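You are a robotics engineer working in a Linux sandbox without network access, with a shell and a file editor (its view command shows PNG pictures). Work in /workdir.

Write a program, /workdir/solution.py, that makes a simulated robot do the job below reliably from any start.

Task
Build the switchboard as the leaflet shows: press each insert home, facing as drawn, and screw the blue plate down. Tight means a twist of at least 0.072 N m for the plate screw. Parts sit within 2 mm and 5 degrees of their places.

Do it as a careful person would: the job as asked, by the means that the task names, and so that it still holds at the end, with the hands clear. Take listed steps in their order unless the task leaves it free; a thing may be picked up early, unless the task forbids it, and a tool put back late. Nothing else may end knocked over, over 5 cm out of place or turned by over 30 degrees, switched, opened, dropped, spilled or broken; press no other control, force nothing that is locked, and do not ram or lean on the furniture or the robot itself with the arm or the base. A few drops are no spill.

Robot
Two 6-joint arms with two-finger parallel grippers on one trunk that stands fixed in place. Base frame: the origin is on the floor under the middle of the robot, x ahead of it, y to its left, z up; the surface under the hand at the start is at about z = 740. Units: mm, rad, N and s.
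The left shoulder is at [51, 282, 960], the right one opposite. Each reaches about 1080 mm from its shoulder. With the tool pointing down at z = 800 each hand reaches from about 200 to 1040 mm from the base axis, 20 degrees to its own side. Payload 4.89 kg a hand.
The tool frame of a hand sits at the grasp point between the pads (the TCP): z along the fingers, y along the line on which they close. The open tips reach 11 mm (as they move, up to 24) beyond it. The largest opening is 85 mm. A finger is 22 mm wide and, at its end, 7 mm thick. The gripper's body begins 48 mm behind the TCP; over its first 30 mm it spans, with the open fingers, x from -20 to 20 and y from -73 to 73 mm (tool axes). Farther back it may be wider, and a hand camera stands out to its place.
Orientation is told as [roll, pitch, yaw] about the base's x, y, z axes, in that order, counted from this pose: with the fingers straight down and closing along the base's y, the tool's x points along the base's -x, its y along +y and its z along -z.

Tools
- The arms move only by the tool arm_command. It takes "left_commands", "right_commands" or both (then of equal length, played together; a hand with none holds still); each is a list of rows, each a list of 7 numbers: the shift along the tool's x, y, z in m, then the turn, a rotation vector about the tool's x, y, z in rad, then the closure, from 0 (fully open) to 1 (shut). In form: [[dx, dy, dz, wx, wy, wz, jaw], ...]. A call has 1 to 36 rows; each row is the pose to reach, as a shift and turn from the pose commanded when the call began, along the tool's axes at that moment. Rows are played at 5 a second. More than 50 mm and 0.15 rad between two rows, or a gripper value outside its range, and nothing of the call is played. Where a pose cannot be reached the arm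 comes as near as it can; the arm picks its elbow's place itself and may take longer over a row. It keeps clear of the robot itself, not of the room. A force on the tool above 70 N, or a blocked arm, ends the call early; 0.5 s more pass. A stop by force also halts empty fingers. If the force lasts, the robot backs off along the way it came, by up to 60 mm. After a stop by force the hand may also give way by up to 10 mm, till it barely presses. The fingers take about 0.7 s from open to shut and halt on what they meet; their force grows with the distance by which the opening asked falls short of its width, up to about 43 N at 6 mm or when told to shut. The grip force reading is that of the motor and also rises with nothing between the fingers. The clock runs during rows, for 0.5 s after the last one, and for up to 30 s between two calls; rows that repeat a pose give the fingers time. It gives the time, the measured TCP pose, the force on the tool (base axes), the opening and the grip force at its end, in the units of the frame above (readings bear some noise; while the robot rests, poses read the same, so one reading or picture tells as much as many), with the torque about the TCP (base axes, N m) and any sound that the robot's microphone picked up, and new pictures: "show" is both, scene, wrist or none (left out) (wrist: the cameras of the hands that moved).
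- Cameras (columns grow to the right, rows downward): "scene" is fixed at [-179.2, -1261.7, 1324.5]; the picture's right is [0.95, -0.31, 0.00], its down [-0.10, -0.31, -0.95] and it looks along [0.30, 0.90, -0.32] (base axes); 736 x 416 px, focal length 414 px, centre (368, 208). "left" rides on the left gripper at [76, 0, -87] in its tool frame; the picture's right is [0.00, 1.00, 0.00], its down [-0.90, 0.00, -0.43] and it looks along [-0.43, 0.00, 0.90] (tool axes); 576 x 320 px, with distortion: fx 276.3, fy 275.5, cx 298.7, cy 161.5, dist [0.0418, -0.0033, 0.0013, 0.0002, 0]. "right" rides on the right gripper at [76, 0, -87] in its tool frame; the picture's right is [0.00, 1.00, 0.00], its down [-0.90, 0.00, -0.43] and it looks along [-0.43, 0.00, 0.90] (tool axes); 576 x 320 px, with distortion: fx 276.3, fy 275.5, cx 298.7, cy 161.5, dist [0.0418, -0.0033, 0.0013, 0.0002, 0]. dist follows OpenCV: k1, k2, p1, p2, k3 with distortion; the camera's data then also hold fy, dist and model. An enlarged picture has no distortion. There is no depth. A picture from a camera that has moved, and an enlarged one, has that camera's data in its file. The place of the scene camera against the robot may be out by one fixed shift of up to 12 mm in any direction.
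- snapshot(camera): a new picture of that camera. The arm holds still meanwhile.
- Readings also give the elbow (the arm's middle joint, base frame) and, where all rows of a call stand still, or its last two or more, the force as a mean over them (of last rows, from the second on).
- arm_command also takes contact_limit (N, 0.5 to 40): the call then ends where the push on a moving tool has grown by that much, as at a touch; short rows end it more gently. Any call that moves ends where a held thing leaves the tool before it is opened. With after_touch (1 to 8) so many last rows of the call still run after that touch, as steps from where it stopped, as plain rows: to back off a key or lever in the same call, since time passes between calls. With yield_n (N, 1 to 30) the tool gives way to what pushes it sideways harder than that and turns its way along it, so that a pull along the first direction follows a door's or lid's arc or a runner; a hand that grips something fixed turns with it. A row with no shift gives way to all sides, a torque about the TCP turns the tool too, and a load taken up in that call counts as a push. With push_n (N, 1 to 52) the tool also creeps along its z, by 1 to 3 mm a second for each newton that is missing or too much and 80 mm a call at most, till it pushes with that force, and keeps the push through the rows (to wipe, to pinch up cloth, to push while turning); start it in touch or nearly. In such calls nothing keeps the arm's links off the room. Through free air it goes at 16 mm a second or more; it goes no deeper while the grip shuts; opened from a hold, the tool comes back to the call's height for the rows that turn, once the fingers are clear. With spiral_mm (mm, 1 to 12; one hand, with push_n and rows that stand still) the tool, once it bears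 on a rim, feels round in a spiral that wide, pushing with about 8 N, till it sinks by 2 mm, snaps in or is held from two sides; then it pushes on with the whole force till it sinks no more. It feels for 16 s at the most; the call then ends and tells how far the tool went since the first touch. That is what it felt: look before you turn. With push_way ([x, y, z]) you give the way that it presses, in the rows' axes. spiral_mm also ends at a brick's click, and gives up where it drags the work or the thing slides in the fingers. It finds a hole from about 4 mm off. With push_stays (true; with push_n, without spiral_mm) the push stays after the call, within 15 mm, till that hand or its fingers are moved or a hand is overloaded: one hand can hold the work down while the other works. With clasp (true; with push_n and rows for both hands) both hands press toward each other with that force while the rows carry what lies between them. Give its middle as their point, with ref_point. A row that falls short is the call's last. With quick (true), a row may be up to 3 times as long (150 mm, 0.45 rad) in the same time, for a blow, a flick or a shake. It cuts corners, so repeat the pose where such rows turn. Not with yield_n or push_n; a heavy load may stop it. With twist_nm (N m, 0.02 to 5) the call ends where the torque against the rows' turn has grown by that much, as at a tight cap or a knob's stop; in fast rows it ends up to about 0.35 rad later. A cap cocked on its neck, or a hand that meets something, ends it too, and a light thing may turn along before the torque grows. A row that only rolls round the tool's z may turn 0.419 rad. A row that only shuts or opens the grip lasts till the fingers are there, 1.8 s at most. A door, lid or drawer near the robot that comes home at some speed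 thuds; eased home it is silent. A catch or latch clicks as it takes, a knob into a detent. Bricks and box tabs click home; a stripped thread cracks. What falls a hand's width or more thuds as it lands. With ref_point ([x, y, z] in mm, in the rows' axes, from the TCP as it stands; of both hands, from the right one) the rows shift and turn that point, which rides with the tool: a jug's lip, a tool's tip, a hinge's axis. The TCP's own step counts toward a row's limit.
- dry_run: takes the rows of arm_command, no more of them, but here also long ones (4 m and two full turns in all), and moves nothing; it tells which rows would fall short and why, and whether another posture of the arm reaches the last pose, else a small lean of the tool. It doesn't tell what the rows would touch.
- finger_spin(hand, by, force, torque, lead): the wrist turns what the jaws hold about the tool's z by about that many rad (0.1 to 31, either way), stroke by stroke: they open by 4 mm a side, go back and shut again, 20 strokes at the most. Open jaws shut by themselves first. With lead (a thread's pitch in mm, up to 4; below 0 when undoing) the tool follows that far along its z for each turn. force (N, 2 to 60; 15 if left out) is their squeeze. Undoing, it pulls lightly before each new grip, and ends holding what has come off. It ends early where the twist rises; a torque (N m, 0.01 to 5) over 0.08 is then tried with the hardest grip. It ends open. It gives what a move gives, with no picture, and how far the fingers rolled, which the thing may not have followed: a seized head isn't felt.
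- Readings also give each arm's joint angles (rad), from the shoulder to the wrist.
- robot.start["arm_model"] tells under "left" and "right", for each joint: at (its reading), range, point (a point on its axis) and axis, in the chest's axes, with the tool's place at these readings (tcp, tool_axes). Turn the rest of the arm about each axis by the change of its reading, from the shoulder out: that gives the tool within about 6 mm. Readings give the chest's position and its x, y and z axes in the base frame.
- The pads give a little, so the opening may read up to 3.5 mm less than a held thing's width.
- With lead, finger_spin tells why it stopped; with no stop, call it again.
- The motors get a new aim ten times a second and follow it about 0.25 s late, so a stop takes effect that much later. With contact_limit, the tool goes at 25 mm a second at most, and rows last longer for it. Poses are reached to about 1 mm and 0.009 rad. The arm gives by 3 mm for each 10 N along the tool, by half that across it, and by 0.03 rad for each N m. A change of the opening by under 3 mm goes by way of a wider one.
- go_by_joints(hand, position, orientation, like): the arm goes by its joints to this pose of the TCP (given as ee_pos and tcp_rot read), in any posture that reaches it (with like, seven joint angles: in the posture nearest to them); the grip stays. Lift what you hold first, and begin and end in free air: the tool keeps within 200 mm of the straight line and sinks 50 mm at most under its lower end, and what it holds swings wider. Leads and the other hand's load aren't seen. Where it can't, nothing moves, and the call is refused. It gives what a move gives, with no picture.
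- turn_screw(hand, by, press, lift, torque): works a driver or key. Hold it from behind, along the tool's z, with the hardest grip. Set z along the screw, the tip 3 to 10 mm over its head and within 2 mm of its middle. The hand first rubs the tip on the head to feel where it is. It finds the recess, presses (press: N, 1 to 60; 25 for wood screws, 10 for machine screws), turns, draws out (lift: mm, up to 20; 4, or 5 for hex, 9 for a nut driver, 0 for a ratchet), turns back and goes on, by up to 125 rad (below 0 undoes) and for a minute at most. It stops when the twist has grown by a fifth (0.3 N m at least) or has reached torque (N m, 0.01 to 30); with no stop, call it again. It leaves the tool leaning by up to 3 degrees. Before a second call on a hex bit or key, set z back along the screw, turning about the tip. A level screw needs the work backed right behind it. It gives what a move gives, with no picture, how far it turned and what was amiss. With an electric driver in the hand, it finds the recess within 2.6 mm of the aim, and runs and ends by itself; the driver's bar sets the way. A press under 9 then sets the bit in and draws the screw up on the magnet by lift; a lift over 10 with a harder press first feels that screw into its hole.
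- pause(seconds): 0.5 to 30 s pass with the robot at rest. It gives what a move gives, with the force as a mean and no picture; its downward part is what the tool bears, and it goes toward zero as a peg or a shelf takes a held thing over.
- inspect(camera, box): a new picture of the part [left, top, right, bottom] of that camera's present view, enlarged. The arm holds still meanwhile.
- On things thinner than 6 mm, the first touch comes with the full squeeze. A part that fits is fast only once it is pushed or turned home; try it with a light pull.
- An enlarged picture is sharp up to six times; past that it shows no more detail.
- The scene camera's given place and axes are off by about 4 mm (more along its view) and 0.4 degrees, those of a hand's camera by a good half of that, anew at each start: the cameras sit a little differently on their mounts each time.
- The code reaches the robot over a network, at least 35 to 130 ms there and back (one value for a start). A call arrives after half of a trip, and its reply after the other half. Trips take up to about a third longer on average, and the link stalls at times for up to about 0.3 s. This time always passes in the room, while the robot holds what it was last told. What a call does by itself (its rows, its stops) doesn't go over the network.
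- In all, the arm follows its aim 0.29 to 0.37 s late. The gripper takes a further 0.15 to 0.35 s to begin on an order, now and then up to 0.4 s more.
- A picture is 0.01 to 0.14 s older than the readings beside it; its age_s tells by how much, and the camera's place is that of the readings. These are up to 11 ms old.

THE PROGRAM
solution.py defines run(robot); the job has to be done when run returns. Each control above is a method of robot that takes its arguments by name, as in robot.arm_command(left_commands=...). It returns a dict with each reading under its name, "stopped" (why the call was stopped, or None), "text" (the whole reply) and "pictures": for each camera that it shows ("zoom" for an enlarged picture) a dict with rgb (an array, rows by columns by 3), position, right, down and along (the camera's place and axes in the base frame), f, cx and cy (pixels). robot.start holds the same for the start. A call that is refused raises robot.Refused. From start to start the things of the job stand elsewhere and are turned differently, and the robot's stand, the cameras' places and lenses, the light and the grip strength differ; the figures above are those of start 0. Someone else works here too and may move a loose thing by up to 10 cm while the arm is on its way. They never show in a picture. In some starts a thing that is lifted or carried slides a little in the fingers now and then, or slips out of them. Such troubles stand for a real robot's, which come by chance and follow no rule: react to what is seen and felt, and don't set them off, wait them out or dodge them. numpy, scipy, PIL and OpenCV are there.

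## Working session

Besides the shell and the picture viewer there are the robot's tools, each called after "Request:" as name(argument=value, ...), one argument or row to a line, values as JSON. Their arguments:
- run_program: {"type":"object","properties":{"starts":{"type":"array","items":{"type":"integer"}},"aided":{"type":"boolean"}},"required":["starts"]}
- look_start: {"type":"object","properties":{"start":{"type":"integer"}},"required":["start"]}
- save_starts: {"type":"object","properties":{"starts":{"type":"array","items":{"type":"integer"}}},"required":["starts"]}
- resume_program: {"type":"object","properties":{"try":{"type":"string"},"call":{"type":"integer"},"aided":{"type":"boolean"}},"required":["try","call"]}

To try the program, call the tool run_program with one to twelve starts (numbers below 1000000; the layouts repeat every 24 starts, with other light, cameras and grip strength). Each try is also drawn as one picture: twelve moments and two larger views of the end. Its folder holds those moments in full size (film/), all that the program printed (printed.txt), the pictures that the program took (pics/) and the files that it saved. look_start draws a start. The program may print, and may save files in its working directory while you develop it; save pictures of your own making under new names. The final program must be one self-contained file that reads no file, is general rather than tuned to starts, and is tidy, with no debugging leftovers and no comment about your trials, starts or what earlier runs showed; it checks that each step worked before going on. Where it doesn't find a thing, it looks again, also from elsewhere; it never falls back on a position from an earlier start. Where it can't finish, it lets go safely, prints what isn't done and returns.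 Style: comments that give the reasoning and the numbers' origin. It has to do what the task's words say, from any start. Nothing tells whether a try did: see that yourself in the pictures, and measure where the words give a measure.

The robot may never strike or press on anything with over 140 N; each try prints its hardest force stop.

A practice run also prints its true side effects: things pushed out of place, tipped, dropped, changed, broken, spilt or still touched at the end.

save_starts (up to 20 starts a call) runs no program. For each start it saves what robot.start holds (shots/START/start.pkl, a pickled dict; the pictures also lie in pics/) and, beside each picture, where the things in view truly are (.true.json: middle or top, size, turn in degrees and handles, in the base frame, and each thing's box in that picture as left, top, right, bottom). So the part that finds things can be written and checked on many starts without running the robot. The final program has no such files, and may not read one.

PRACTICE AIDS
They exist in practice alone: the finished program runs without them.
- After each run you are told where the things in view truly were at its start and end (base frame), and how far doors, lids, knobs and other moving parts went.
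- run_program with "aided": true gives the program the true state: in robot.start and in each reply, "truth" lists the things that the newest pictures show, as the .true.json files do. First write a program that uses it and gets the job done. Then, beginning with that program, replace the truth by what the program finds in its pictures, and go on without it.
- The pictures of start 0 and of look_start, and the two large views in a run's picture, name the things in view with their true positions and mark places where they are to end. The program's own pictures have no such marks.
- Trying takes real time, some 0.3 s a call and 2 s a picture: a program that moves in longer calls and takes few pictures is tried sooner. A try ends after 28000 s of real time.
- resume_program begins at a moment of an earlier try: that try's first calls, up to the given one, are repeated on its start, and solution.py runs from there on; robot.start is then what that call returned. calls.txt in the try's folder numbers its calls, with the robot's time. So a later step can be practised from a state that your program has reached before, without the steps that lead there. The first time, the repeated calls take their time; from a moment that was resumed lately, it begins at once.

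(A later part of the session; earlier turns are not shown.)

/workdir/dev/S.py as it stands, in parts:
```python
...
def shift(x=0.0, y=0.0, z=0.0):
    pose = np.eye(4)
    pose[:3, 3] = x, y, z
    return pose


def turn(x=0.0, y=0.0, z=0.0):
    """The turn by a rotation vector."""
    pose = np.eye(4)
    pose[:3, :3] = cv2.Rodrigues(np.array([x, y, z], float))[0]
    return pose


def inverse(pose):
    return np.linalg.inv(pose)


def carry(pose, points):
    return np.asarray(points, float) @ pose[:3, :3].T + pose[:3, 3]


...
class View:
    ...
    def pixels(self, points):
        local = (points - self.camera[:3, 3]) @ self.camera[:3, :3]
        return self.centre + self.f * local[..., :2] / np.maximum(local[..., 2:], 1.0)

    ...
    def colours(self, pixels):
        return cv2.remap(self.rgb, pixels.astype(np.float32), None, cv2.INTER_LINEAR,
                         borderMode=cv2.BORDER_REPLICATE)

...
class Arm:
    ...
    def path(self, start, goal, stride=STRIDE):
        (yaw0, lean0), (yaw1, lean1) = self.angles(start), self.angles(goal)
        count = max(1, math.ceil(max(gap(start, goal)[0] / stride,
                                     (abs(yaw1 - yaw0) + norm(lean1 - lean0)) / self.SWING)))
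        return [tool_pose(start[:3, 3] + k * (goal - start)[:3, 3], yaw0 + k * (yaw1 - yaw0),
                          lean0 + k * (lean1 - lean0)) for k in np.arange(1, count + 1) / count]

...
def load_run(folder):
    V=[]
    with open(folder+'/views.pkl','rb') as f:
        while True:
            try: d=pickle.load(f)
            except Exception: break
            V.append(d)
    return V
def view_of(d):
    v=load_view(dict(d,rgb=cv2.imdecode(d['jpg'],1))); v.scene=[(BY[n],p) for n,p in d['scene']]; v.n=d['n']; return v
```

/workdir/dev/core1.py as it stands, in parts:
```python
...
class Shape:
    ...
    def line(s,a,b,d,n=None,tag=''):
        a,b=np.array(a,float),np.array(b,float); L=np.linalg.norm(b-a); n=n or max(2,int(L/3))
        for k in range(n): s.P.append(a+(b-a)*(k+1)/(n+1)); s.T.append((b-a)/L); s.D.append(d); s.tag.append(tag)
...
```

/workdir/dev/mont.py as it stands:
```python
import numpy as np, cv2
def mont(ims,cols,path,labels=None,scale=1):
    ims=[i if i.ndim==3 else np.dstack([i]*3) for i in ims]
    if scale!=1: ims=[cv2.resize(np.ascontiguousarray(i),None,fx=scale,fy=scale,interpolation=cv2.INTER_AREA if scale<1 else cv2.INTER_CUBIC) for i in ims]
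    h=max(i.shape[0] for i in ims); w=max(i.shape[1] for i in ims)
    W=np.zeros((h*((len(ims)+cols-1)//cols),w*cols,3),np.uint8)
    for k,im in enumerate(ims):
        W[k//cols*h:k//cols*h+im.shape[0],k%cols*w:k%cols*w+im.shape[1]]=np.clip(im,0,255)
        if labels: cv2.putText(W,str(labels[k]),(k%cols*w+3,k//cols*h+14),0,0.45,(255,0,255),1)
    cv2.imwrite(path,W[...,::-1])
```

Request:
run_program(
  starts=[5,8,13],
  aided=true,
)

```text
start 5: the program ran to its end; ended at 1209 s after 637 calls; force stops 0; side effects: none; picture: runs/027_start5/film.png
truly, at the start (base frame, mm): wooden switchboard base middle [805.0, -52.0, 757.0], turned -98.0 degrees; blue face plate middle [797.0, -284.0, 746.0], turned 2.0 degrees; three pin socket middle [978.0, 13.0, 755.0], turned -78.0 degrees; three pin socket middle [650.0, 407.0, 755.0], turned 23.0 degrees; three pin socket middle [786.0, 355.0, 755.0], turned 19.0 degrees; iron regulator middle [884.0, 131.0, 759.0], turned 68.0 degrees; fuse base middle [801.0, 184.0, 755.0], turned 147.0 degrees; red main switch middle [667.0, 170.0, 757.0], turned 75.0 degrees; cream switch middle [779.0, 434.0, 757.0], turned -121.0 degrees; cream switch middle [813.0, 125.0, 757.0], turned 70.0 degrees; cream switch middle [650.0, 332.0, 757.0], turned 130.0 degrees; green pilot lamp middle [662.0, 260.0, 756.0], turned 114.0 degrees; black charging outlet middle [947.0, 296.0, 755.0], turned -138.0 degrees; white fuse bridge middle [716.0, 188.0, 752.0], turned -9.0 degrees; plate screw middle [742.0, 139.0, 750.0], turned 0.0 degrees; plate screw middle [953.0, -45.0, 750.0], turned 64.0 degrees
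truly, at the end (base frame, mm): wooden switchboard base middle [825.0, -50.0, 757.0], turned -91.0 degrees; blue face plate middle [825.0, -50.0, 780.0], turned -91.0 degrees; three pin socket middle [978.0, 13.0, 755.0], turned -78.0 degrees; three pin socket middle [650.0, 407.0, 755.0], turned 23.0 degrees; three pin socket middle [786.0, 355.0, 755.0], turned 19.0 degrees; iron regulator middle [884.0, 131.0, 759.0], turned 68.0 degrees; fuse base middle [801.0, 184.0, 755.0], turned 147.0 degrees; red main switch middle [667.0, 170.0, 757.0], turned 75.0 degrees; cream switch middle [779.0, 434.0, 757.0], turned -121.0 degrees; cream switch middle [813.0, 125.0, 757.0], turned 70.0 degrees; cream switch middle [650.0, 332.0, 757.0], turned 130.0 degrees; green pilot lamp middle [662.0, 260.0, 756.0], turned 114.0 degrees; black charging outlet middle [947.0, 296.0, 755.0], turned -138.0 degrees; white fuse bridge middle [716.0, 188.0, 752.0], turned -9.0 degrees; plate screw middle [889.0, -165.0, 771.0], turned -117.0 degrees; plate screw middle [953.0, -45.0, 750.0], turned 64.0 degrees
1113s real, 542 calls, 59 views

start 8: the program ran to its end; ended at 1267 s after 649 calls; force stops 0; side effects: none; picture: runs/027_start8/film.png
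truly, at the start (base frame, mm): wooden switchboard base middle [685.0, -190.0, 757.0], turned -91.0 degrees; blue face plate middle [645.0, -430.0, 746.0], turned 0.0 degrees; three pin socket middle [727.0, 32.0, 755.0], turned 166.0 degrees; three pin socket middle [780.0, 171.0, 755.0], turned 87.0 degrees; three pin socket middle [606.0, 291.0, 755.0], turned -4.0 degrees; iron regulator middle [597.0, 87.0, 759.0], turned 100.0 degrees; fuse base middle [622.0, 22.0, 755.0], turned 92.0 degrees; red main switch middle [838.0, 79.0, 757.0], turned 134.0 degrees; cream switch middle [878.0, 14.0, 757.0], turned -26.0 degrees; cream switch middle [929.0, 111.0, 757.0], turned -8.0 degrees; cream switch middle [641.0, 152.0, 757.0], turned -53.0 degrees; green pilot lamp middle [857.0, 278.0, 756.0], turned -91.0 degrees; black charging outlet middle [550.0, -272.0, 755.0], turned 108.0 degrees; white fuse bridge middle [493.0, 61.0, 752.0], turned -7.0 degrees; plate screw middle [579.0, -192.0, 750.0], turned 24.0 degrees; plate screw middle [790.0, 20.0, 750.0], turned 151.0 degrees
truly, at the end (base frame, mm): wooden switchboard base middle [694.0, -178.0, 757.0], turned -97.0 degrees; blue face plate middle [694.0, -177.0, 780.0], turned -97.0 degrees; three pin socket middle [727.0, 32.0, 755.0], turned 166.0 degrees; three pin socket middle [780.0, 171.0, 755.0], turned 87.0 degrees; three pin socket middle [606.0, 291.0, 755.0], turned -4.0 degrees; iron regulator middle [597.0, 87.0, 759.0], turned 100.0 degrees; fuse base middle [622.0, 22.0, 755.0], turned 92.0 degrees; red main switch middle [838.0, 79.0, 757.0], turned 134.0 degrees; cream switch middle [878.0, 14.0, 757.0], turned -26.0 degrees; cream switch middle [929.0, 111.0, 757.0], turned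 -8.0 degrees; cream switch middle [641.0, 152.0, 757.0], turned -53.0 degrees; green pilot lamp middle [857.0, 278.0, 756.0], turned -91.0 degrees; black charging outlet middle [550.0, -272.0, 755.0], turned 108.0 degrees; white fuse bridge middle [493.0, 61.0, 752.0], turned -7.0 degrees; plate screw middle [641.0, -57.0, 771.0], turned -84.0 degrees; plate screw middle [791.0, -265.0, 750.0], turned 65.0 degrees
1135s real, 554 calls, 59 views

start 13: the program ran to its end; ended at 1235 s after 632 calls; force stops 0; side effects: none; picture: runs/027_start13/film.png
truly, at the start (base frame, mm): wooden switchboard base middle [713.0, -236.0, 757.0], turned -92.0 degrees; blue face plate middle [695.0, -492.0, 746.0], turned -8.0 degrees; three pin socket middle [786.0, 99.0, 755.0], turned -56.0 degrees; three pin socket middle [835.0, 4.0, 755.0], turned 81.0 degrees; three pin socket middle [860.0, 217.0, 755.0], turned 110.0 degrees; iron regulator middle [625.0, -17.0, 759.0], turned -178.0 degrees; fuse base middle [815.0, -67.0, 755.0], turned -161.0 degrees; red main switch middle [630.0, 131.0, 757.0], turned -173.0 degrees; cream switch middle [986.0, 88.0, 757.0], turned 82.0 degrees; cream switch middle [902.0, -170.0, 757.0], turned 133.0 degrees; cream switch middle [866.0, 133.0, 757.0], turned -20.0 degrees; green pilot lamp middle [731.0, 22.0, 756.0], turned -125.0 degrees; black charging outlet middle [554.0, -28.0, 755.0], turned 170.0 degrees; white fuse bridge middle [715.0, 106.0, 752.0], turned 100.0 degrees; plate screw middle [571.0, 132.0, 750.0], turned 142.0 degrees; plate screw middle [606.0, -296.0, 750.0], turned -65.0 degrees
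truly, at the end (base frame, mm): wooden switchboard base middle [725.0, -224.0, 757.0], turned -99.0 degrees; blue face plate middle [726.0, -225.0, 780.0], turned -100.0 degrees; three pin socket middle [786.0, 99.0, 755.0], turned -56.0 degrees; three pin socket middle [835.0, 4.0, 755.0], turned 81.0 degrees; three pin socket middle [860.0, 217.0, 755.0], turned 110.0 degrees; iron regulator middle [625.0, -17.0, 759.0], turned -178.0 degrees; red main switch middle [630.0, 131.0, 757.0], turned -173.0 degrees; cream switch middle [986.0, 88.0, 757.0], turned 82.0 degrees; cream switch middle [902.0, -170.0, 757.0], turned 133.0 degrees; cream switch middle [866.0, 133.0, 757.0], turned -20.0 degrees; green pilot lamp middle [731.0, 22.0, 756.0], turned -125.0 degrees; black charging outlet middle [554.0, -28.0, 755.0], turned 170.0 degrees; white fuse bridge middle [715.0, 106.0, 752.0], turned 100.0 degrees; plate screw middle [571.0, 132.0, 750.0], turned 142.0 degrees; plate screw middle [678.0, -101.0, 771.0], turned -168.0 degrees; plate screw middle [618.0, -86.0, 750.0], turned 55.0 degrees
1132s real, 537 calls, 59 views
```

```bash
cd /workdir; grep -h "STATE\|Stopped\|Error" runs/027_start*/out.txt | cut -c1-250
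```

```text
  448 STATE short52 4.9/0.07/52-52 5.9/0.04/50-49 6.7/0.09/52-52 7.7/0.08/48-49 8.4/0.08/52-50 (715.5 -236.4 739.4 y-92.9 t0.0)
  506 STATE undone -81.7 light 0.0
  630 STATE 52 long 18.0/0.08/52-50 21.0/0.14/51-49 23.5/0.13/53-52 26.5/0.12/51-50 28.0/0.14/50-50 (718.2 -234.0 739.2 y-94.3 t0.0)
  689 STATE undone 26.7 light 26.5
  821 STATE 62 long 29.5/0.15/58-58 31.5/0.19/59-56 33.8/0.15/58-58 35.8/0.13/57-56 37.3/0.13/60-58 (720.1 -230.2 739.6 y-96.0 t0.0)
  880 STATE undone 34.9 light 34.7
  986 STATE 62 fast 35.7/0.17/57-58 36.7/0.15/59-57 37.4/0.17/58-58 38.4/0.17/60-59 38.0/0.12/58-58 (721.2 -227.4 739.4 y-97.3 t0.0)
 1044 STATE undone 36.8 light 36.6
 1177 STATE 62 slow 38.6/0.09/59-58 40.6/0.12/59-56 41.0/0.09/59-55 43.0/0.10/59-57 43.5/0.10/59-57 (724.6 -224.7 739.5 y-98.8 t0.0)
 1227 STATE undone 42.2 light 42.1
  433 STATE short52 1.0/0.09/52-52 5.0/0.08/52-52 6.4/0.05/50-50 6.4/0.08/53-51 7.8/0.01/52-51 (808.5 -52.5 740.0 y-96.7 t0.0)
  490 STATE undone -79.0 light -1.7
  617 STATE 52 long 8.3/0.14/52-51 12.3/0.09/52-50 15.9/0.11/53-51 18.9/0.13/52-52 21.4/0.14/52-52 (812.3 -52.2 739.7 y-95.1 t0.0)
  668 STATE undone 19.6 light 19.5
  801 STATE 62 long 22.5/0.13/58-58 24.5/0.08/58-57 27.1/0.19/58-57 29.1/0.15/55-57 30.8/0.15/58-56 (816.3 -51.7 739.9 y-93.7 t0.0)
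  852 STATE undone 29.1 light 29.4
  972 STATE 62 fast 30.4/0.17/56-57 31.4/0.17/58-56 31.9/0.12/58-57 32.9/0.15/58-57 33.3/0.15/57-57 (820.3 -51.0 739.9 y-92.2 t0.0)
 1031 STATE undone 32.6 light 32.8
 1151 STATE 62 slow 33.8/0.08/58-55 34.8/0.11/58-56 34.9/0.10/58-56 36.9/0.12/58-57 37.5/0.06/55-56 (823.5 -50.4 740.0 y-91.0 t0.0)
 1200 STATE undone 35.8 light 36.0
  445 STATE short52 3.9/0.07/52-52 4.9/0.07/52-52 6.6/0.04/51-52 6.6/0.07/54-53 7.3/0.07/53-52 (686.3 -189.2 739.3 y-90.9 t0.0)
  495 STATE undone -81.7 light 1.0
  620 STATE 52 long 15.0/0.14/51-50 19.0/0.09/53-49 20.7/0.12/52-52 23.7/0.12/53-53 25.4/0.08/52-51 (687.2 -186.5 739.1 y-91.8 t0.0)
  672 STATE undone 23.1 light 22.9
  817 STATE 62 long 25.9/0.13/60-59 27.9/0.16/59-58 29.3/0.16/61-58 32.3/0.10/57-59 32.5/0.17/58-58 (688.4 -182.9 739.3 y-93.7 t0.0)
  876 STATE undone 31.1 light 30.9
 1004 STATE 62 fast 32.0/0.09/59-57 33.0/0.17/58-57 33.4/0.13/59-58 34.4/0.09/58-58 33.9/0.11/57-58 (690.4 -179.3 739.1 y-95.3 t0.0)
 1059 STATE undone 32.6 light 32.5
 1200 STATE 62 slow 33.4/0.09/58-56 35.4/0.14/58-56 36.0/0.15/57-54 37.0/0.10/60-58 37.4/0.16/57-58 (693.1 -176.8 739.4 y-96.8 t0.0)
 1258 STATE undone 35.3 light 35.4
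```

```bash
cd /workdir; cat > dev/t25.py <<'E'
import sys; sys.path.insert(0,'dev')
from S import *
from mont import mont
V=load_run('runs/024_start4'); ims=[]
P=shift(536,-466,755)@turn(z=math.radians(7))
for n in 7,8,9,10:
    v=view_of(V[n]); s=6 if n<10 else 30
    eye=carry(inverse(P),v.camera[:3,3]); a=math.atan2(-eye[1],eye[2])
    x0=-112 if n<10 else 70
    u,w=np.meshgrid(np.arange(1344)/s+x0,(np.arange(280)-140)/s)
    pts=carry(P@turn(x=a),np.dstack([u,w,0*u]))
    im=v.colours(v.pixels(pts)).astype(np.uint8).copy()
    for k in range(-110,115,10 if n<10 else 2):
        x=int((k-x0)*s); cv2.line(im,(x,0),(x,14),(255,0,0),1); cv2.putText(im,str(k),(x+2,26),0,0.35,(255,0,0),1)
    ims.append(im)
    if n<10:
        g=im.astype(float); bench=np.median(g[100:180,5:20].reshape(-1,3),0)
        for k in list(range(-100,12,6)):
            col=g[30:250,int((k-x0)*s)]; odd=(col.min(1)/bench.min()<0.42); i=np.nonzero(odd)[0]
            print((k,round(len(i)/s/2,1)),end=' ')
        print('\n',[(k,(g[130:150,int((k-x0)*s)].mean(0)/bench).round(2)) for k in (-98,-50,-5,40,95)])
mont(ims,1,'v/prof.png')
E
python3 dev/t25.py; grep -c "left the fingers" runs/0{19,20,21}*/out.txt | tr '\n' ' '
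```

```text
(-100, 9.5) (-94, 7.8) (-88, 15.1) (-82, 14.4) (-76, 16.4) (-70, 16.1) (-64, 16.2) (-58, 15.8) (-52, 16.0) (-46, 15.8) (-40, 15.1) (-34, 14.0) (-28, 12.8) (-22, 6.6) (-16, 5.7) (-10, 6.5) (-4, 10.8) (2, 0.1) (8, 0.0) 
 [(-98, array([0.39, 0.17, 0.07])), (-50, array([0.34, 0.34, 0.35])), (-5, array([1.09, 0.63, 0.4 ])), (40, array([0.97, 0.95, 0.97])), (95, array([0.55, 0.55, 0.55]))]
(-100, 10.7) (-94, 14.2) (-88, 16.4) (-82, 16.6) (-76, 16.4) (-70, 17.3) (-64, 17.2) (-58, 16.9) (-52, 16.8) (-46, 16.6) (-40, 16.2) (-34, 15.5) (-28, 14.8) (-22, 11.2) (-16, 9.5) (-10, 10.4) (-4, 11.0) (2, 0.2) (8, 0.0) 
 [(-98, array([0.78, 0.44, 0.26])), (-50, array([0.23, 0.22, 0.22])), (-5, array([1.01, 0.59, 0.38])), (40, array([1.1 , 1.11, 1.12])), (95, array([1.14, 1.15, 1.14]))]
(-100, 11.7) (-94, 15.2) (-88, 17.8) (-82, 17.8) (-76, 18.1) (-70, 17.9) (-64, 17.9) (-58, 17.8) (-52, 18.2) (-46, 17.9) (-40, 17.4) (-34, 16.6) (-28, 15.1) (-22, 9.6) (-16, 14.1) (-10, 9.9) (-4, 13.7) (2, 2.0) (8, 0.0) 
 [(-98, array([0.8 , 0.55, 0.45])), (-50, array([0.31, 0.32, 0.34])), (-5, array([0.96, 0.57, 0.37])), (40, array([0.86, 0.91, 0.92])), (95, array([1.03, 1.09, 1.1 ]))]
runs/019_start0/out.txt:0 runs/019_start14/out.txt:0 runs/019_start19/out.txt:0 runs/019_start20/out.txt:0 runs/019_start21/out.txt:0 runs/019_start6/out.txt:0 runs/020_start0/out.txt:0 runs/020_start1/out.txt:6 runs/020_start4/out.txt:14 runs/021_start1/out.txt:3 runs/021_start2/out.txt:0 runs/021_start3/out.txt:0 runs/021_start5/out.txt:0 
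```

View /workdir/v/prof.png

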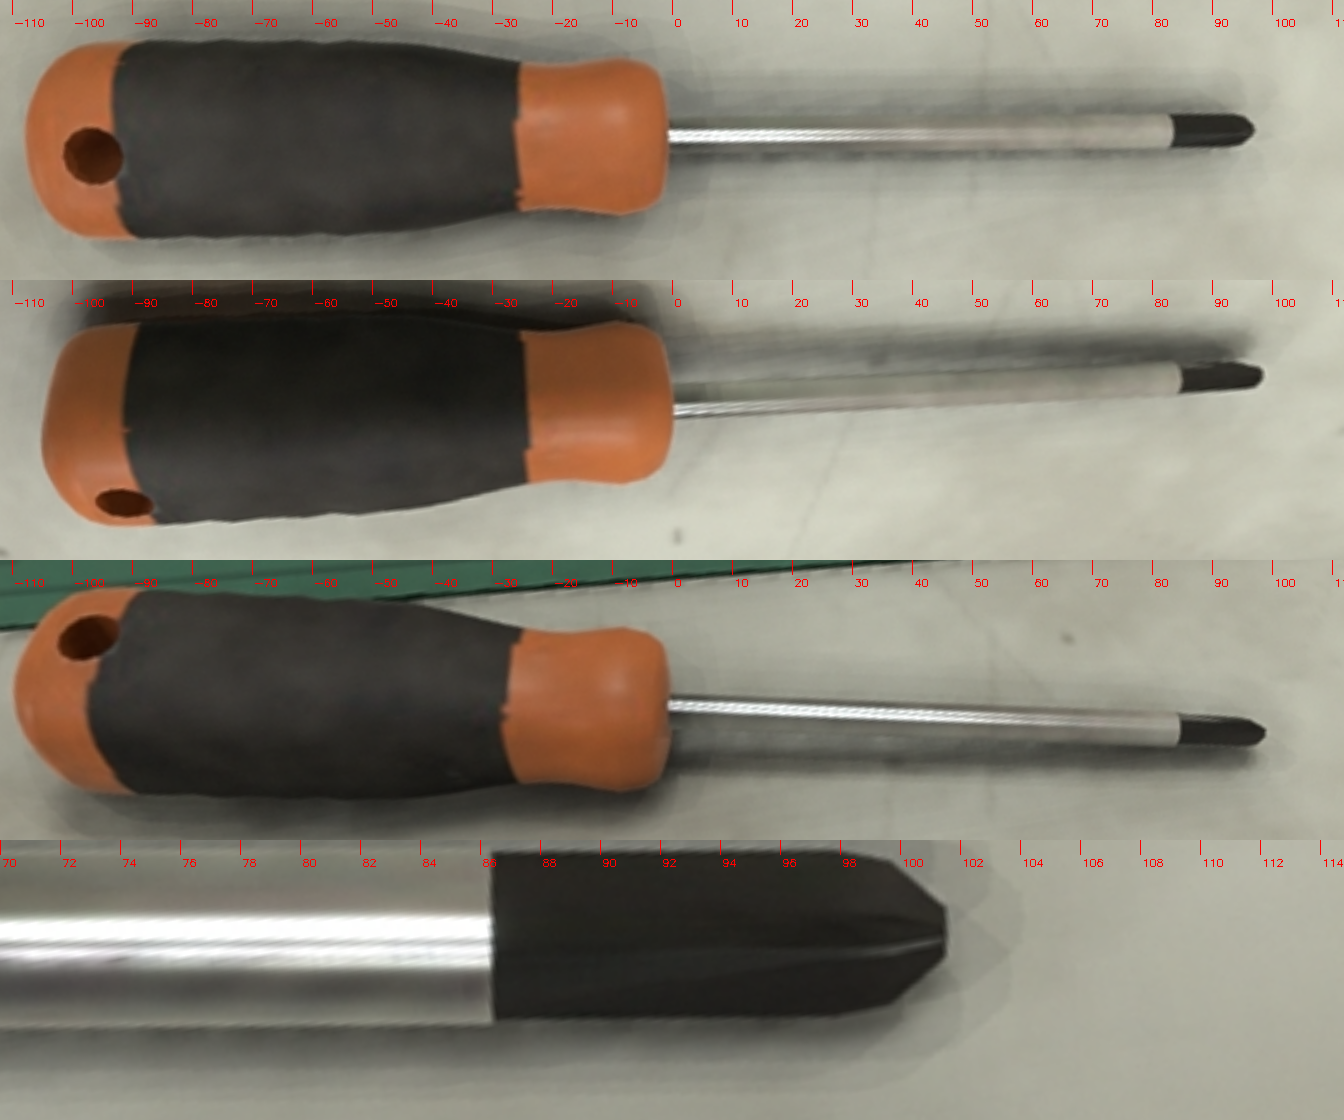

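```bash
cd /workdir && wc -l src/*.py && cat src/10_basics.py src/20_shapes.py
```

```text
   69 src/10_basics.py
  272 src/20_shapes.py
  205 src/30_vision.py
  246 src/35_search.py
   72 src/37_bench.py
  269 src/40_arm.py
  271 src/42_place.py
  186 src/45_plan.py
  424 src/50_job.py
 2014 total
"""Builds the switchboard of the leaflet: twelve inserts, the blue plate and its four screws.

Units are mm, rad, N and s.  A pose is a 4 x 4 matrix.  A thing's own frame has its origin in
the middle of its underside, z up, and y toward the side that the leaflet draws at the top.
"""
import collections
import functools
import itertools
import math

import cv2
import numpy as np
from scipy.ndimage import gaussian_filter1d
from scipy.optimize import least_squares
from scipy.spatial.transform import Rotation

TABLE = 740.0                                   # height of the bench, as the task gives it
UP = np.array([0.0, 0.0, 1.0])


# ------------------------------------------------------------------------------------ poses

def shift(x=0.0, y=0.0, z=0.0):
    pose = np.eye(4)
    pose[:3, 3] = x, y, z
    return pose


def turn(x=0.0, y=0.0, z=0.0):
    """The turn by a rotation vector."""
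    pose = np.eye(4)
    pose[:3, :3] = cv2.Rodrigues(np.array([x, y, z], float))[0]
    return pose


def inverse(pose):
    return np.linalg.inv(pose)


def carry(pose, points):
    return np.asarray(points, float) @ pose[:3, :3].T + pose[:3, 3]


def rotation_of(pose):
    return Rotation.from_matrix(pose[:3, :3]).as_rotvec()


def yaw_of(pose):
    return math.atan2(-pose[0, 1], pose[1, 1])


def wrap(angle):
    return (angle + math.pi) % (2 * math.pi) - math.pi


def norm(vector):
    return float(np.linalg.norm(vector))


def gap(a, b):
    """Distance and angle between two poses."""
    return norm(a[:3, 3] - b[:3, 3]), norm(rotation_of(inverse(a) @ b))


def on_table(x, y, yaw=0.0):
    return shift(x, y, TABLE) @ turn(z=yaw)


DOWN = np.diag([-1.0, 1.0, -1.0, 1.0])          # the tool with roll, pitch and yaw at 0


# ----------------------------------------------------------------------------------- shapes

# Colours as a camera shows them, as a share of the bare bench's colour.
BENCH = (1.0, 1.0, 1.0)
CREAM = (1.07, 1.06, 1.02)
WHITE = (1.07, 1.07, 1.08)
BLACK = (0.27, 0.26, 0.28)
HOLE = (0.2, 0.19, 0.19)
GREY = (0.46, 0.46, 0.52)
STEEL = (0.55, 0.55, 0.57)
RED = (0.9, 0.35, 0.35)
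GREEN = (0.35, 0.79, 0.42)
BLUE = (0.42, 0.52, 0.88)
SKY = (0.39, 0.72, 0.98)
WOOD = (0.64, 0.44, 0.35)
BRASS = (1.1, 0.9, 0.4)
SIDE_LIGHT = 0.69                               # an upright face against one that looks up


class Shape:
    """A thing as coloured blocks and upright rods, with points along their edges."""

    def __init__(self, name, size, spacing=2.5, facings=1):
        self.name, self.size = name, np.array(size, float)
        self.spacing = spacing                  # between edge points
        self.facings = facings                  # 2 if it looks the same after half a turn
        self.blocks, self.rods = np.zeros((0, 9)), np.zeros((0, 8))
        self.points, self.tangents = np.zeros((0, 3)), np.zeros((0, 3))

    def add_edge(self, points, tangents):
        self.points = np.vstack([self.points, points])
        self.tangents = np.vstack([self.tangents, np.broadcast_to(tangents, points.shape)])

    def block(self, x, y, width, length, bottom, top, colour, edges=True):
        low = np.array([x - width / 2, y - length / 2, bottom])
        high = np.array([x + width / 2, y + length / 2, top])
        self.blocks = np.vstack([self.blocks, [*low, *high, *colour]])
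        flat = top - bottom < 0.5               # a print has one outline, not two
        for axis in range((2 if flat else 3) if edges else 0):
            count = max(4 if flat else 1, round((high - low)[axis] / self.spacing))
            ends = [(low[k],) if k == axis else (top,) if flat and k == 2 else (low[k], high[k])
                    for k in range(3)]
            for start in itertools.product(*ends):
                steps = (np.arange(count) + 0.5) / count * (high - low)[axis]
                self.add_edge(start + np.outer(steps, np.eye(3)[axis]), np.eye(3)[axis])
        return self

    def rod(self, x, y, radius, bottom, top, colour):
        self.rods = np.vstack([self.rods, [x, y, radius, bottom, top, *colour]])
        angle = np.linspace(0, 2 * math.pi, max(12, round(7 * radius / self.spacing)), False)
        c, s = np.cos(angle), np.sin(angle)
        for z in (top,) if top - bottom < 0.5 else (bottom, top):
            self.add_edge(np.c_[x + radius * c, y + radius * s, z + 0 * c], np.c_[-s, c, 0 * c])
        return self

    def merge(self, part, offset):
        """Takes in another shape, shifted by offset."""
        x, y, z = offset
        self.blocks = np.vstack([self.blocks, part.blocks + [x, y, z, x, y, z, 0, 0, 0]])
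        self.rods = np.vstack([self.rods, part.rods + [x, y, 0, z, z, 0, 0, 0]])
        self.add_edge(part.points + offset, part.tangents)

    def boxes(self):
        """The lowest and the highest corner of each block and rod."""
        return np.reshape([*self.blocks[:, :6], *([x - r, y - r, low, x + r, y + r, top]
                                                  for x, y, r, low, top in self.rods[:, :5])],
                          (-1, 2, 3))

    def outline(self, eye):
        """Edge points and their directions, with the flanks of the rods as seen from eye."""
        points, tangents = [self.points], [self.tangents]
        for x, y, radius, bottom, top in self.rods[:, :5]:
            distance = math.hypot(eye[0] - x, eye[1] - y)
            if top - bottom > 2 and distance > 2 * radius:
                z = np.arange(bottom + 0.8, top - 0.5, self.spacing / 2)
                for side in (-1, 1):
                    a = math.atan2(eye[1] - y, eye[0] - x) + side * math.acos(radius / distance)
                    points.append(np.outer(z, UP) + [x + radius * math.cos(a),
                                                     y + radius * math.sin(a), 0])
                    tangents.append(np.tile(UP, (len(z), 1)))
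        return np.vstack(points), np.vstack(tangents)

    def cast(self, eye, rays, up):
        """How far each ray (own frame) goes till it meets the thing, and the colour there."""
        rays = np.where(abs(rays) < 1e-9, 1e-9, rays)
        depths, lights = [], []
        if len(self.blocks):
            enter, leave, rise = -np.inf, np.inf, 0.0
            for axis in range(3):
                a = (self.blocks[:, axis] - eye[axis]) / rays[:, axis, None]
                b = (self.blocks[:, axis + 3] - eye[axis]) / rays[:, axis, None]
                near = np.minimum(a, b)
                rise = np.where(near > enter, -np.sign(rays[:, axis, None]) * up[axis], rise)
                enter, leave = np.maximum(enter, near), np.minimum(leave, np.maximum(a, b))
            depths.append(np.where((enter < leave) & (enter > 0), enter, np.inf))
            lights.append(rise)
        if len(self.rods):
            x, y, radius, bottom, top = self.rods[:, :5].T
            dx, dy, dz = rays.T[:, :, None]
            level = dx * dx + dy * dy
            abreast = ((x - eye[0]) * dx + (y - eye[1]) * dy) / level
            inside = abreast ** 2 - ((x - eye[0]) ** 2 + (y - eye[1]) ** 2 - radius ** 2) / level
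            half = np.sqrt(np.maximum(inside, 0))
            a, b = (bottom - eye[2]) / dz, (top - eye[2]) / dz
            enter = np.maximum(abreast - half, np.minimum(a, b))
            leave = np.minimum(abreast + half, np.maximum(a, b))
            depths.append(np.where((enter < leave) & (enter > 0), enter, np.inf))
            lights.append(np.where(enter > abreast - half, -np.sign(dz) * up[2], 0.0))
        depths, lights = np.hstack(depths), np.hstack(lights)
        first, index = depths.argmin(1), np.arange(len(rays))
        light = SIDE_LIGHT + (1 - SIDE_LIGHT) * np.clip(lights[index, first], 0, 1)
        colours = np.vstack([self.blocks[:, 6:], self.rods[:, 5:]])
        return depths[index, first], colours[first] * light[:, None]


def middle(shape, pose):
    return carry(pose, [0, 0, shape.size[2] / 2])


def corners(shape, pose):
    half = shape.size / 2
    return carry(pose, list(itertools.product((-half[0], half[0]), (-half[1], half[1]),
                                              (0, shape.size[2]))))


# All sizes below were measured in enlarged pictures taken from several sides.
WIDE, NARROW = 44.6, 21.6                       # an insert's footprint: WIDE long, either across
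FOOT, CAP = 14.0, 30.0                          # tops of its dark foot and of its cap
PRINT = 0.002                                   # thickness given to a print or a painted hole


def insert_shape(name, width, height, colour, facings=1):
    shape = Shape(name, (width, WIDE, height), facings=facings)
    shape.block(0, 0, width, WIDE, 0, FOOT, BLACK)
    return shape.block(0, 0, width, WIDE, FOOT, CAP, colour) if colour else shape


def socket_shape():
    shape = insert_shape("socket", WIDE, CAP, CREAM)
    for x, y, radius in (0, 10.8, 3.8), (-9.4, -9.5, 2.85), (9.4, -9.5, 2.85):
        shape.rod(x, y, radius, CAP, CAP + PRINT, HOLE)
    return shape


def regulator_shape():
    shape = insert_shape("regulator", WIDE, 39, CREAM).rod(0, 0, 11.2, CAP, 39, GREY)
    return shape.block(0, 5.6, 3.0, 10.0, 39, 39 + PRINT, WHITE)


def switch_shape(name, colour, mark):
    # The rocker slopes, so only the top of its raised end is modelled, for the mark.
    shape = insert_shape(name, NARROW, 34, colour)
    shape.block(0, 12, 18, 12, 33, 33.2, colour, False)
    return shape.block(0, 13, 12, 5, 33.2, 33.2 + PRINT, mark)


def lamp_shape():
    return insert_shape("pilot lamp", NARROW, 32, CREAM, 2).block(0, 0, 13, 26, CAP, 31.6, GREEN)


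def outlet_shape():
    shape = insert_shape("charging outlet", NARROW, CAP, BLACK, 2)
    for y in -10, 10:
        shape.block(0, y, 14, 6.5, CAP, CAP + PRINT, WHITE)
        shape.block(0, y, 12.4, 4.8, CAP, CAP + 2 * PRINT, BLACK, False)
        shape.block(0, y, 11, 2, CAP, CAP + 3 * PRINT, BLUE, False)
    return shape


FUSE_FLOOR = 18.0                               # the floor of the fuse base's pocket


def fuse_base_shape():
    shape = insert_shape("fuse base", NARROW, CAP, None, 2)
    shape.block(0, 0, NARROW, WIDE, FOOT, FUSE_FLOOR, CREAM)
    shape.block(0, 0, 15, 33, FUSE_FLOOR, FUSE_FLOOR + PRINT, np.multiply(CREAM, 0.64), False)
    for side in -1, 1:
        shape.block(side * 9.1, 0, 3.4, WIDE, FUSE_FLOOR, CAP, CREAM)
        shape.block(0, side * 19.35, NARROW, 5.9, FUSE_FLOOR, CAP, CREAM)
    return shape


def bridge_shape():
    shape = Shape("fuse bridge", (14, 32, 24), 2.0, 2).block(0, 0, 13.8, 31.8, 0, 24, WHITE)
    return shape.block(0, 0, 5, 26, 24, 24 + PRINT, BLUE)


SHANK, HEAD = 16.0, 4.3                         # lengths of an M5 plate screw


def screw_shape():
    shape = Shape("screw", (9, 9, SHANK + HEAD), 1.2)      # its head mirrors the bench
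    shape.rod(0, 0, 2.4, 0.9, SHANK, STEEL).rod(0, 0, 4.5, SHANK, SHANK + HEAD - 0.8, BENCH)
    shape.rod(0, 0, 3.7, SHANK + HEAD - 0.4, SHANK + HEAD, WHITE)
    return shape.rod(0, 0, 2.85, SHANK + HEAD, SHANK + HEAD + PRINT, STEEL)


RIM, FLOOR, BAY_TOP = 34.0, 14.0, 25.0          # heights in the base: frame, bay floor, bay walls
ROW = 34.0                                      # the two rows lie at y = +ROW and -ROW
WIDE_BAYS = [(x, ROW) for x in (-78, -26, 26, 78)]
NARROW_BAYS = [(x, -ROW) for x in range(-87, 88, 29)]
HOLES = [(-114, -66), (114, 66), (114, -66), (-114, 66)]        # crosswise, as one tightens them


def base_shape():
    shape = Shape("base", (244, 148, RIM), 5.0)
    shape.block(0, 0, 212, 122, 0, FLOOR, BLACK, False)
    for side in -1, 1:
        shape.block(0, side * 67.5, 244, 13, 0, RIM, WOOD)
        shape.block(side * 114, 0, 16, 148, 0, RIM, WOOD)
    for x, y in HOLES:
        shape.rod(x, y, 2.4, RIM, RIM + PRINT, HOLE)
    for bays, width in (WIDE_BAYS, WIDE), (NARROW_BAYS, NARROW):
        row = bays[0][1]
        for side in -1, 1:
            for x, _ in bays:
                shape.block(x, row + side * 11, width, 3.9, FLOOR, FLOOR + PRINT, BRASS)
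            shape.block(0, row + side * 24, 204, 3, FLOOR, BAY_TOP, BLACK, False)
        pitch = bays[1][0] - bays[0][0]
        for x in np.arange(len(bays) + 1) * pitch + bays[0][0] - pitch / 2:
            shape.block(x, row, pitch - width - 0.6, 45, FLOOR, BAY_TOP - 1, BLACK, False)
    return shape


SHEET, RIB, RIB_TOP = 3.0, 7.0, 12.0            # the plate's thickness; its rib's width and top


def plate_shape():
    shape = Shape("plate", (244, 148, RIB_TOP), 5.0)
    shape.block(0, 0, 240, 21.6, 0, SHEET, SKY).block(0, 0, 150, RIB, SHEET, RIB_TOP, SKY)
    for side in -1, 1:
        shape.block(0, side * 65.6, 244, 16.8, 0, SHEET, SKY)
    for bays, window in (WIDE_BAYS, 46.4), (NARROW_BAYS, 23.4):
        sides = [-122] + [x + k * window / 2 for x, _ in bays for k in (-1, 1)] + [122]
        for left, right in zip(sides[::2], sides[1::2]):
            shape.block((left + right) / 2, bays[0][1], right - left, 68, 0, SHEET, SKY)
    for x, y in HOLES:
        shape.rod(x, y, 2.9, SHEET, SHEET + PRINT, (0.6, 0.6, 0.6))
    return shape


SOCKET, REGULATOR, FUSE_BASE = socket_shape(), regulator_shape(), fuse_base_shape()
MAIN_SWITCH = switch_shape("main switch", RED, WHITE)
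SWITCH = switch_shape("cream switch", CREAM, RED)
LAMP, OUTLET, BRIDGE, SCREW = lamp_shape(), outlet_shape(), bridge_shape(), screw_shape()
BASE, PLATE = base_shape(), plate_shape()

# The leaflet's steps 2 to 6 in their order: each insert with its seat in the base's frame.
INSERTS = [(shape, shift(*bay, FLOOR)) for shape, bay in zip(
    [SOCKET, SOCKET, SOCKET, REGULATOR,
     FUSE_BASE, MAIN_SWITCH, SWITCH, SWITCH, SWITCH, LAMP, OUTLET], WIDE_BAYS + NARROW_BAYS)]
INSERTS.append((BRIDGE, shift(*NARROW_BAYS[0], FLOOR + FUSE_FLOOR)))


def tip_depth(opening):
    """How far the finger tips reach beyond the TCP (felt on the bench at these openings)."""
    return float(np.interp(opening, [0, 13, 25, 42, 55, 68, 85],
                           [23.9, 24.2, 24.0, 22.2, 19.8, 16.8, 10.9]))


def finger_shape(opening):
    """The fingers and their links in the tool's frame, for what they hide in a picture."""
    shape, tip = Shape("fingers", (40, 240, 0)), tip_depth(opening)
    # Each piece: from and to (back from the tip), its width, and how far it stands out.
    for front, back, width, out in ((-0.5, 20, 23, 8), (20, 38, 24, 15), (38, 55, 28, 31),
                                    (55, 80, 40, 33)):
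        for side in -1, 1:
            shape.block(0, side * (opening + out - 1) / 2, width, out + 1, tip - back,
                        tip - front, BLACK, False)
    return shape
```

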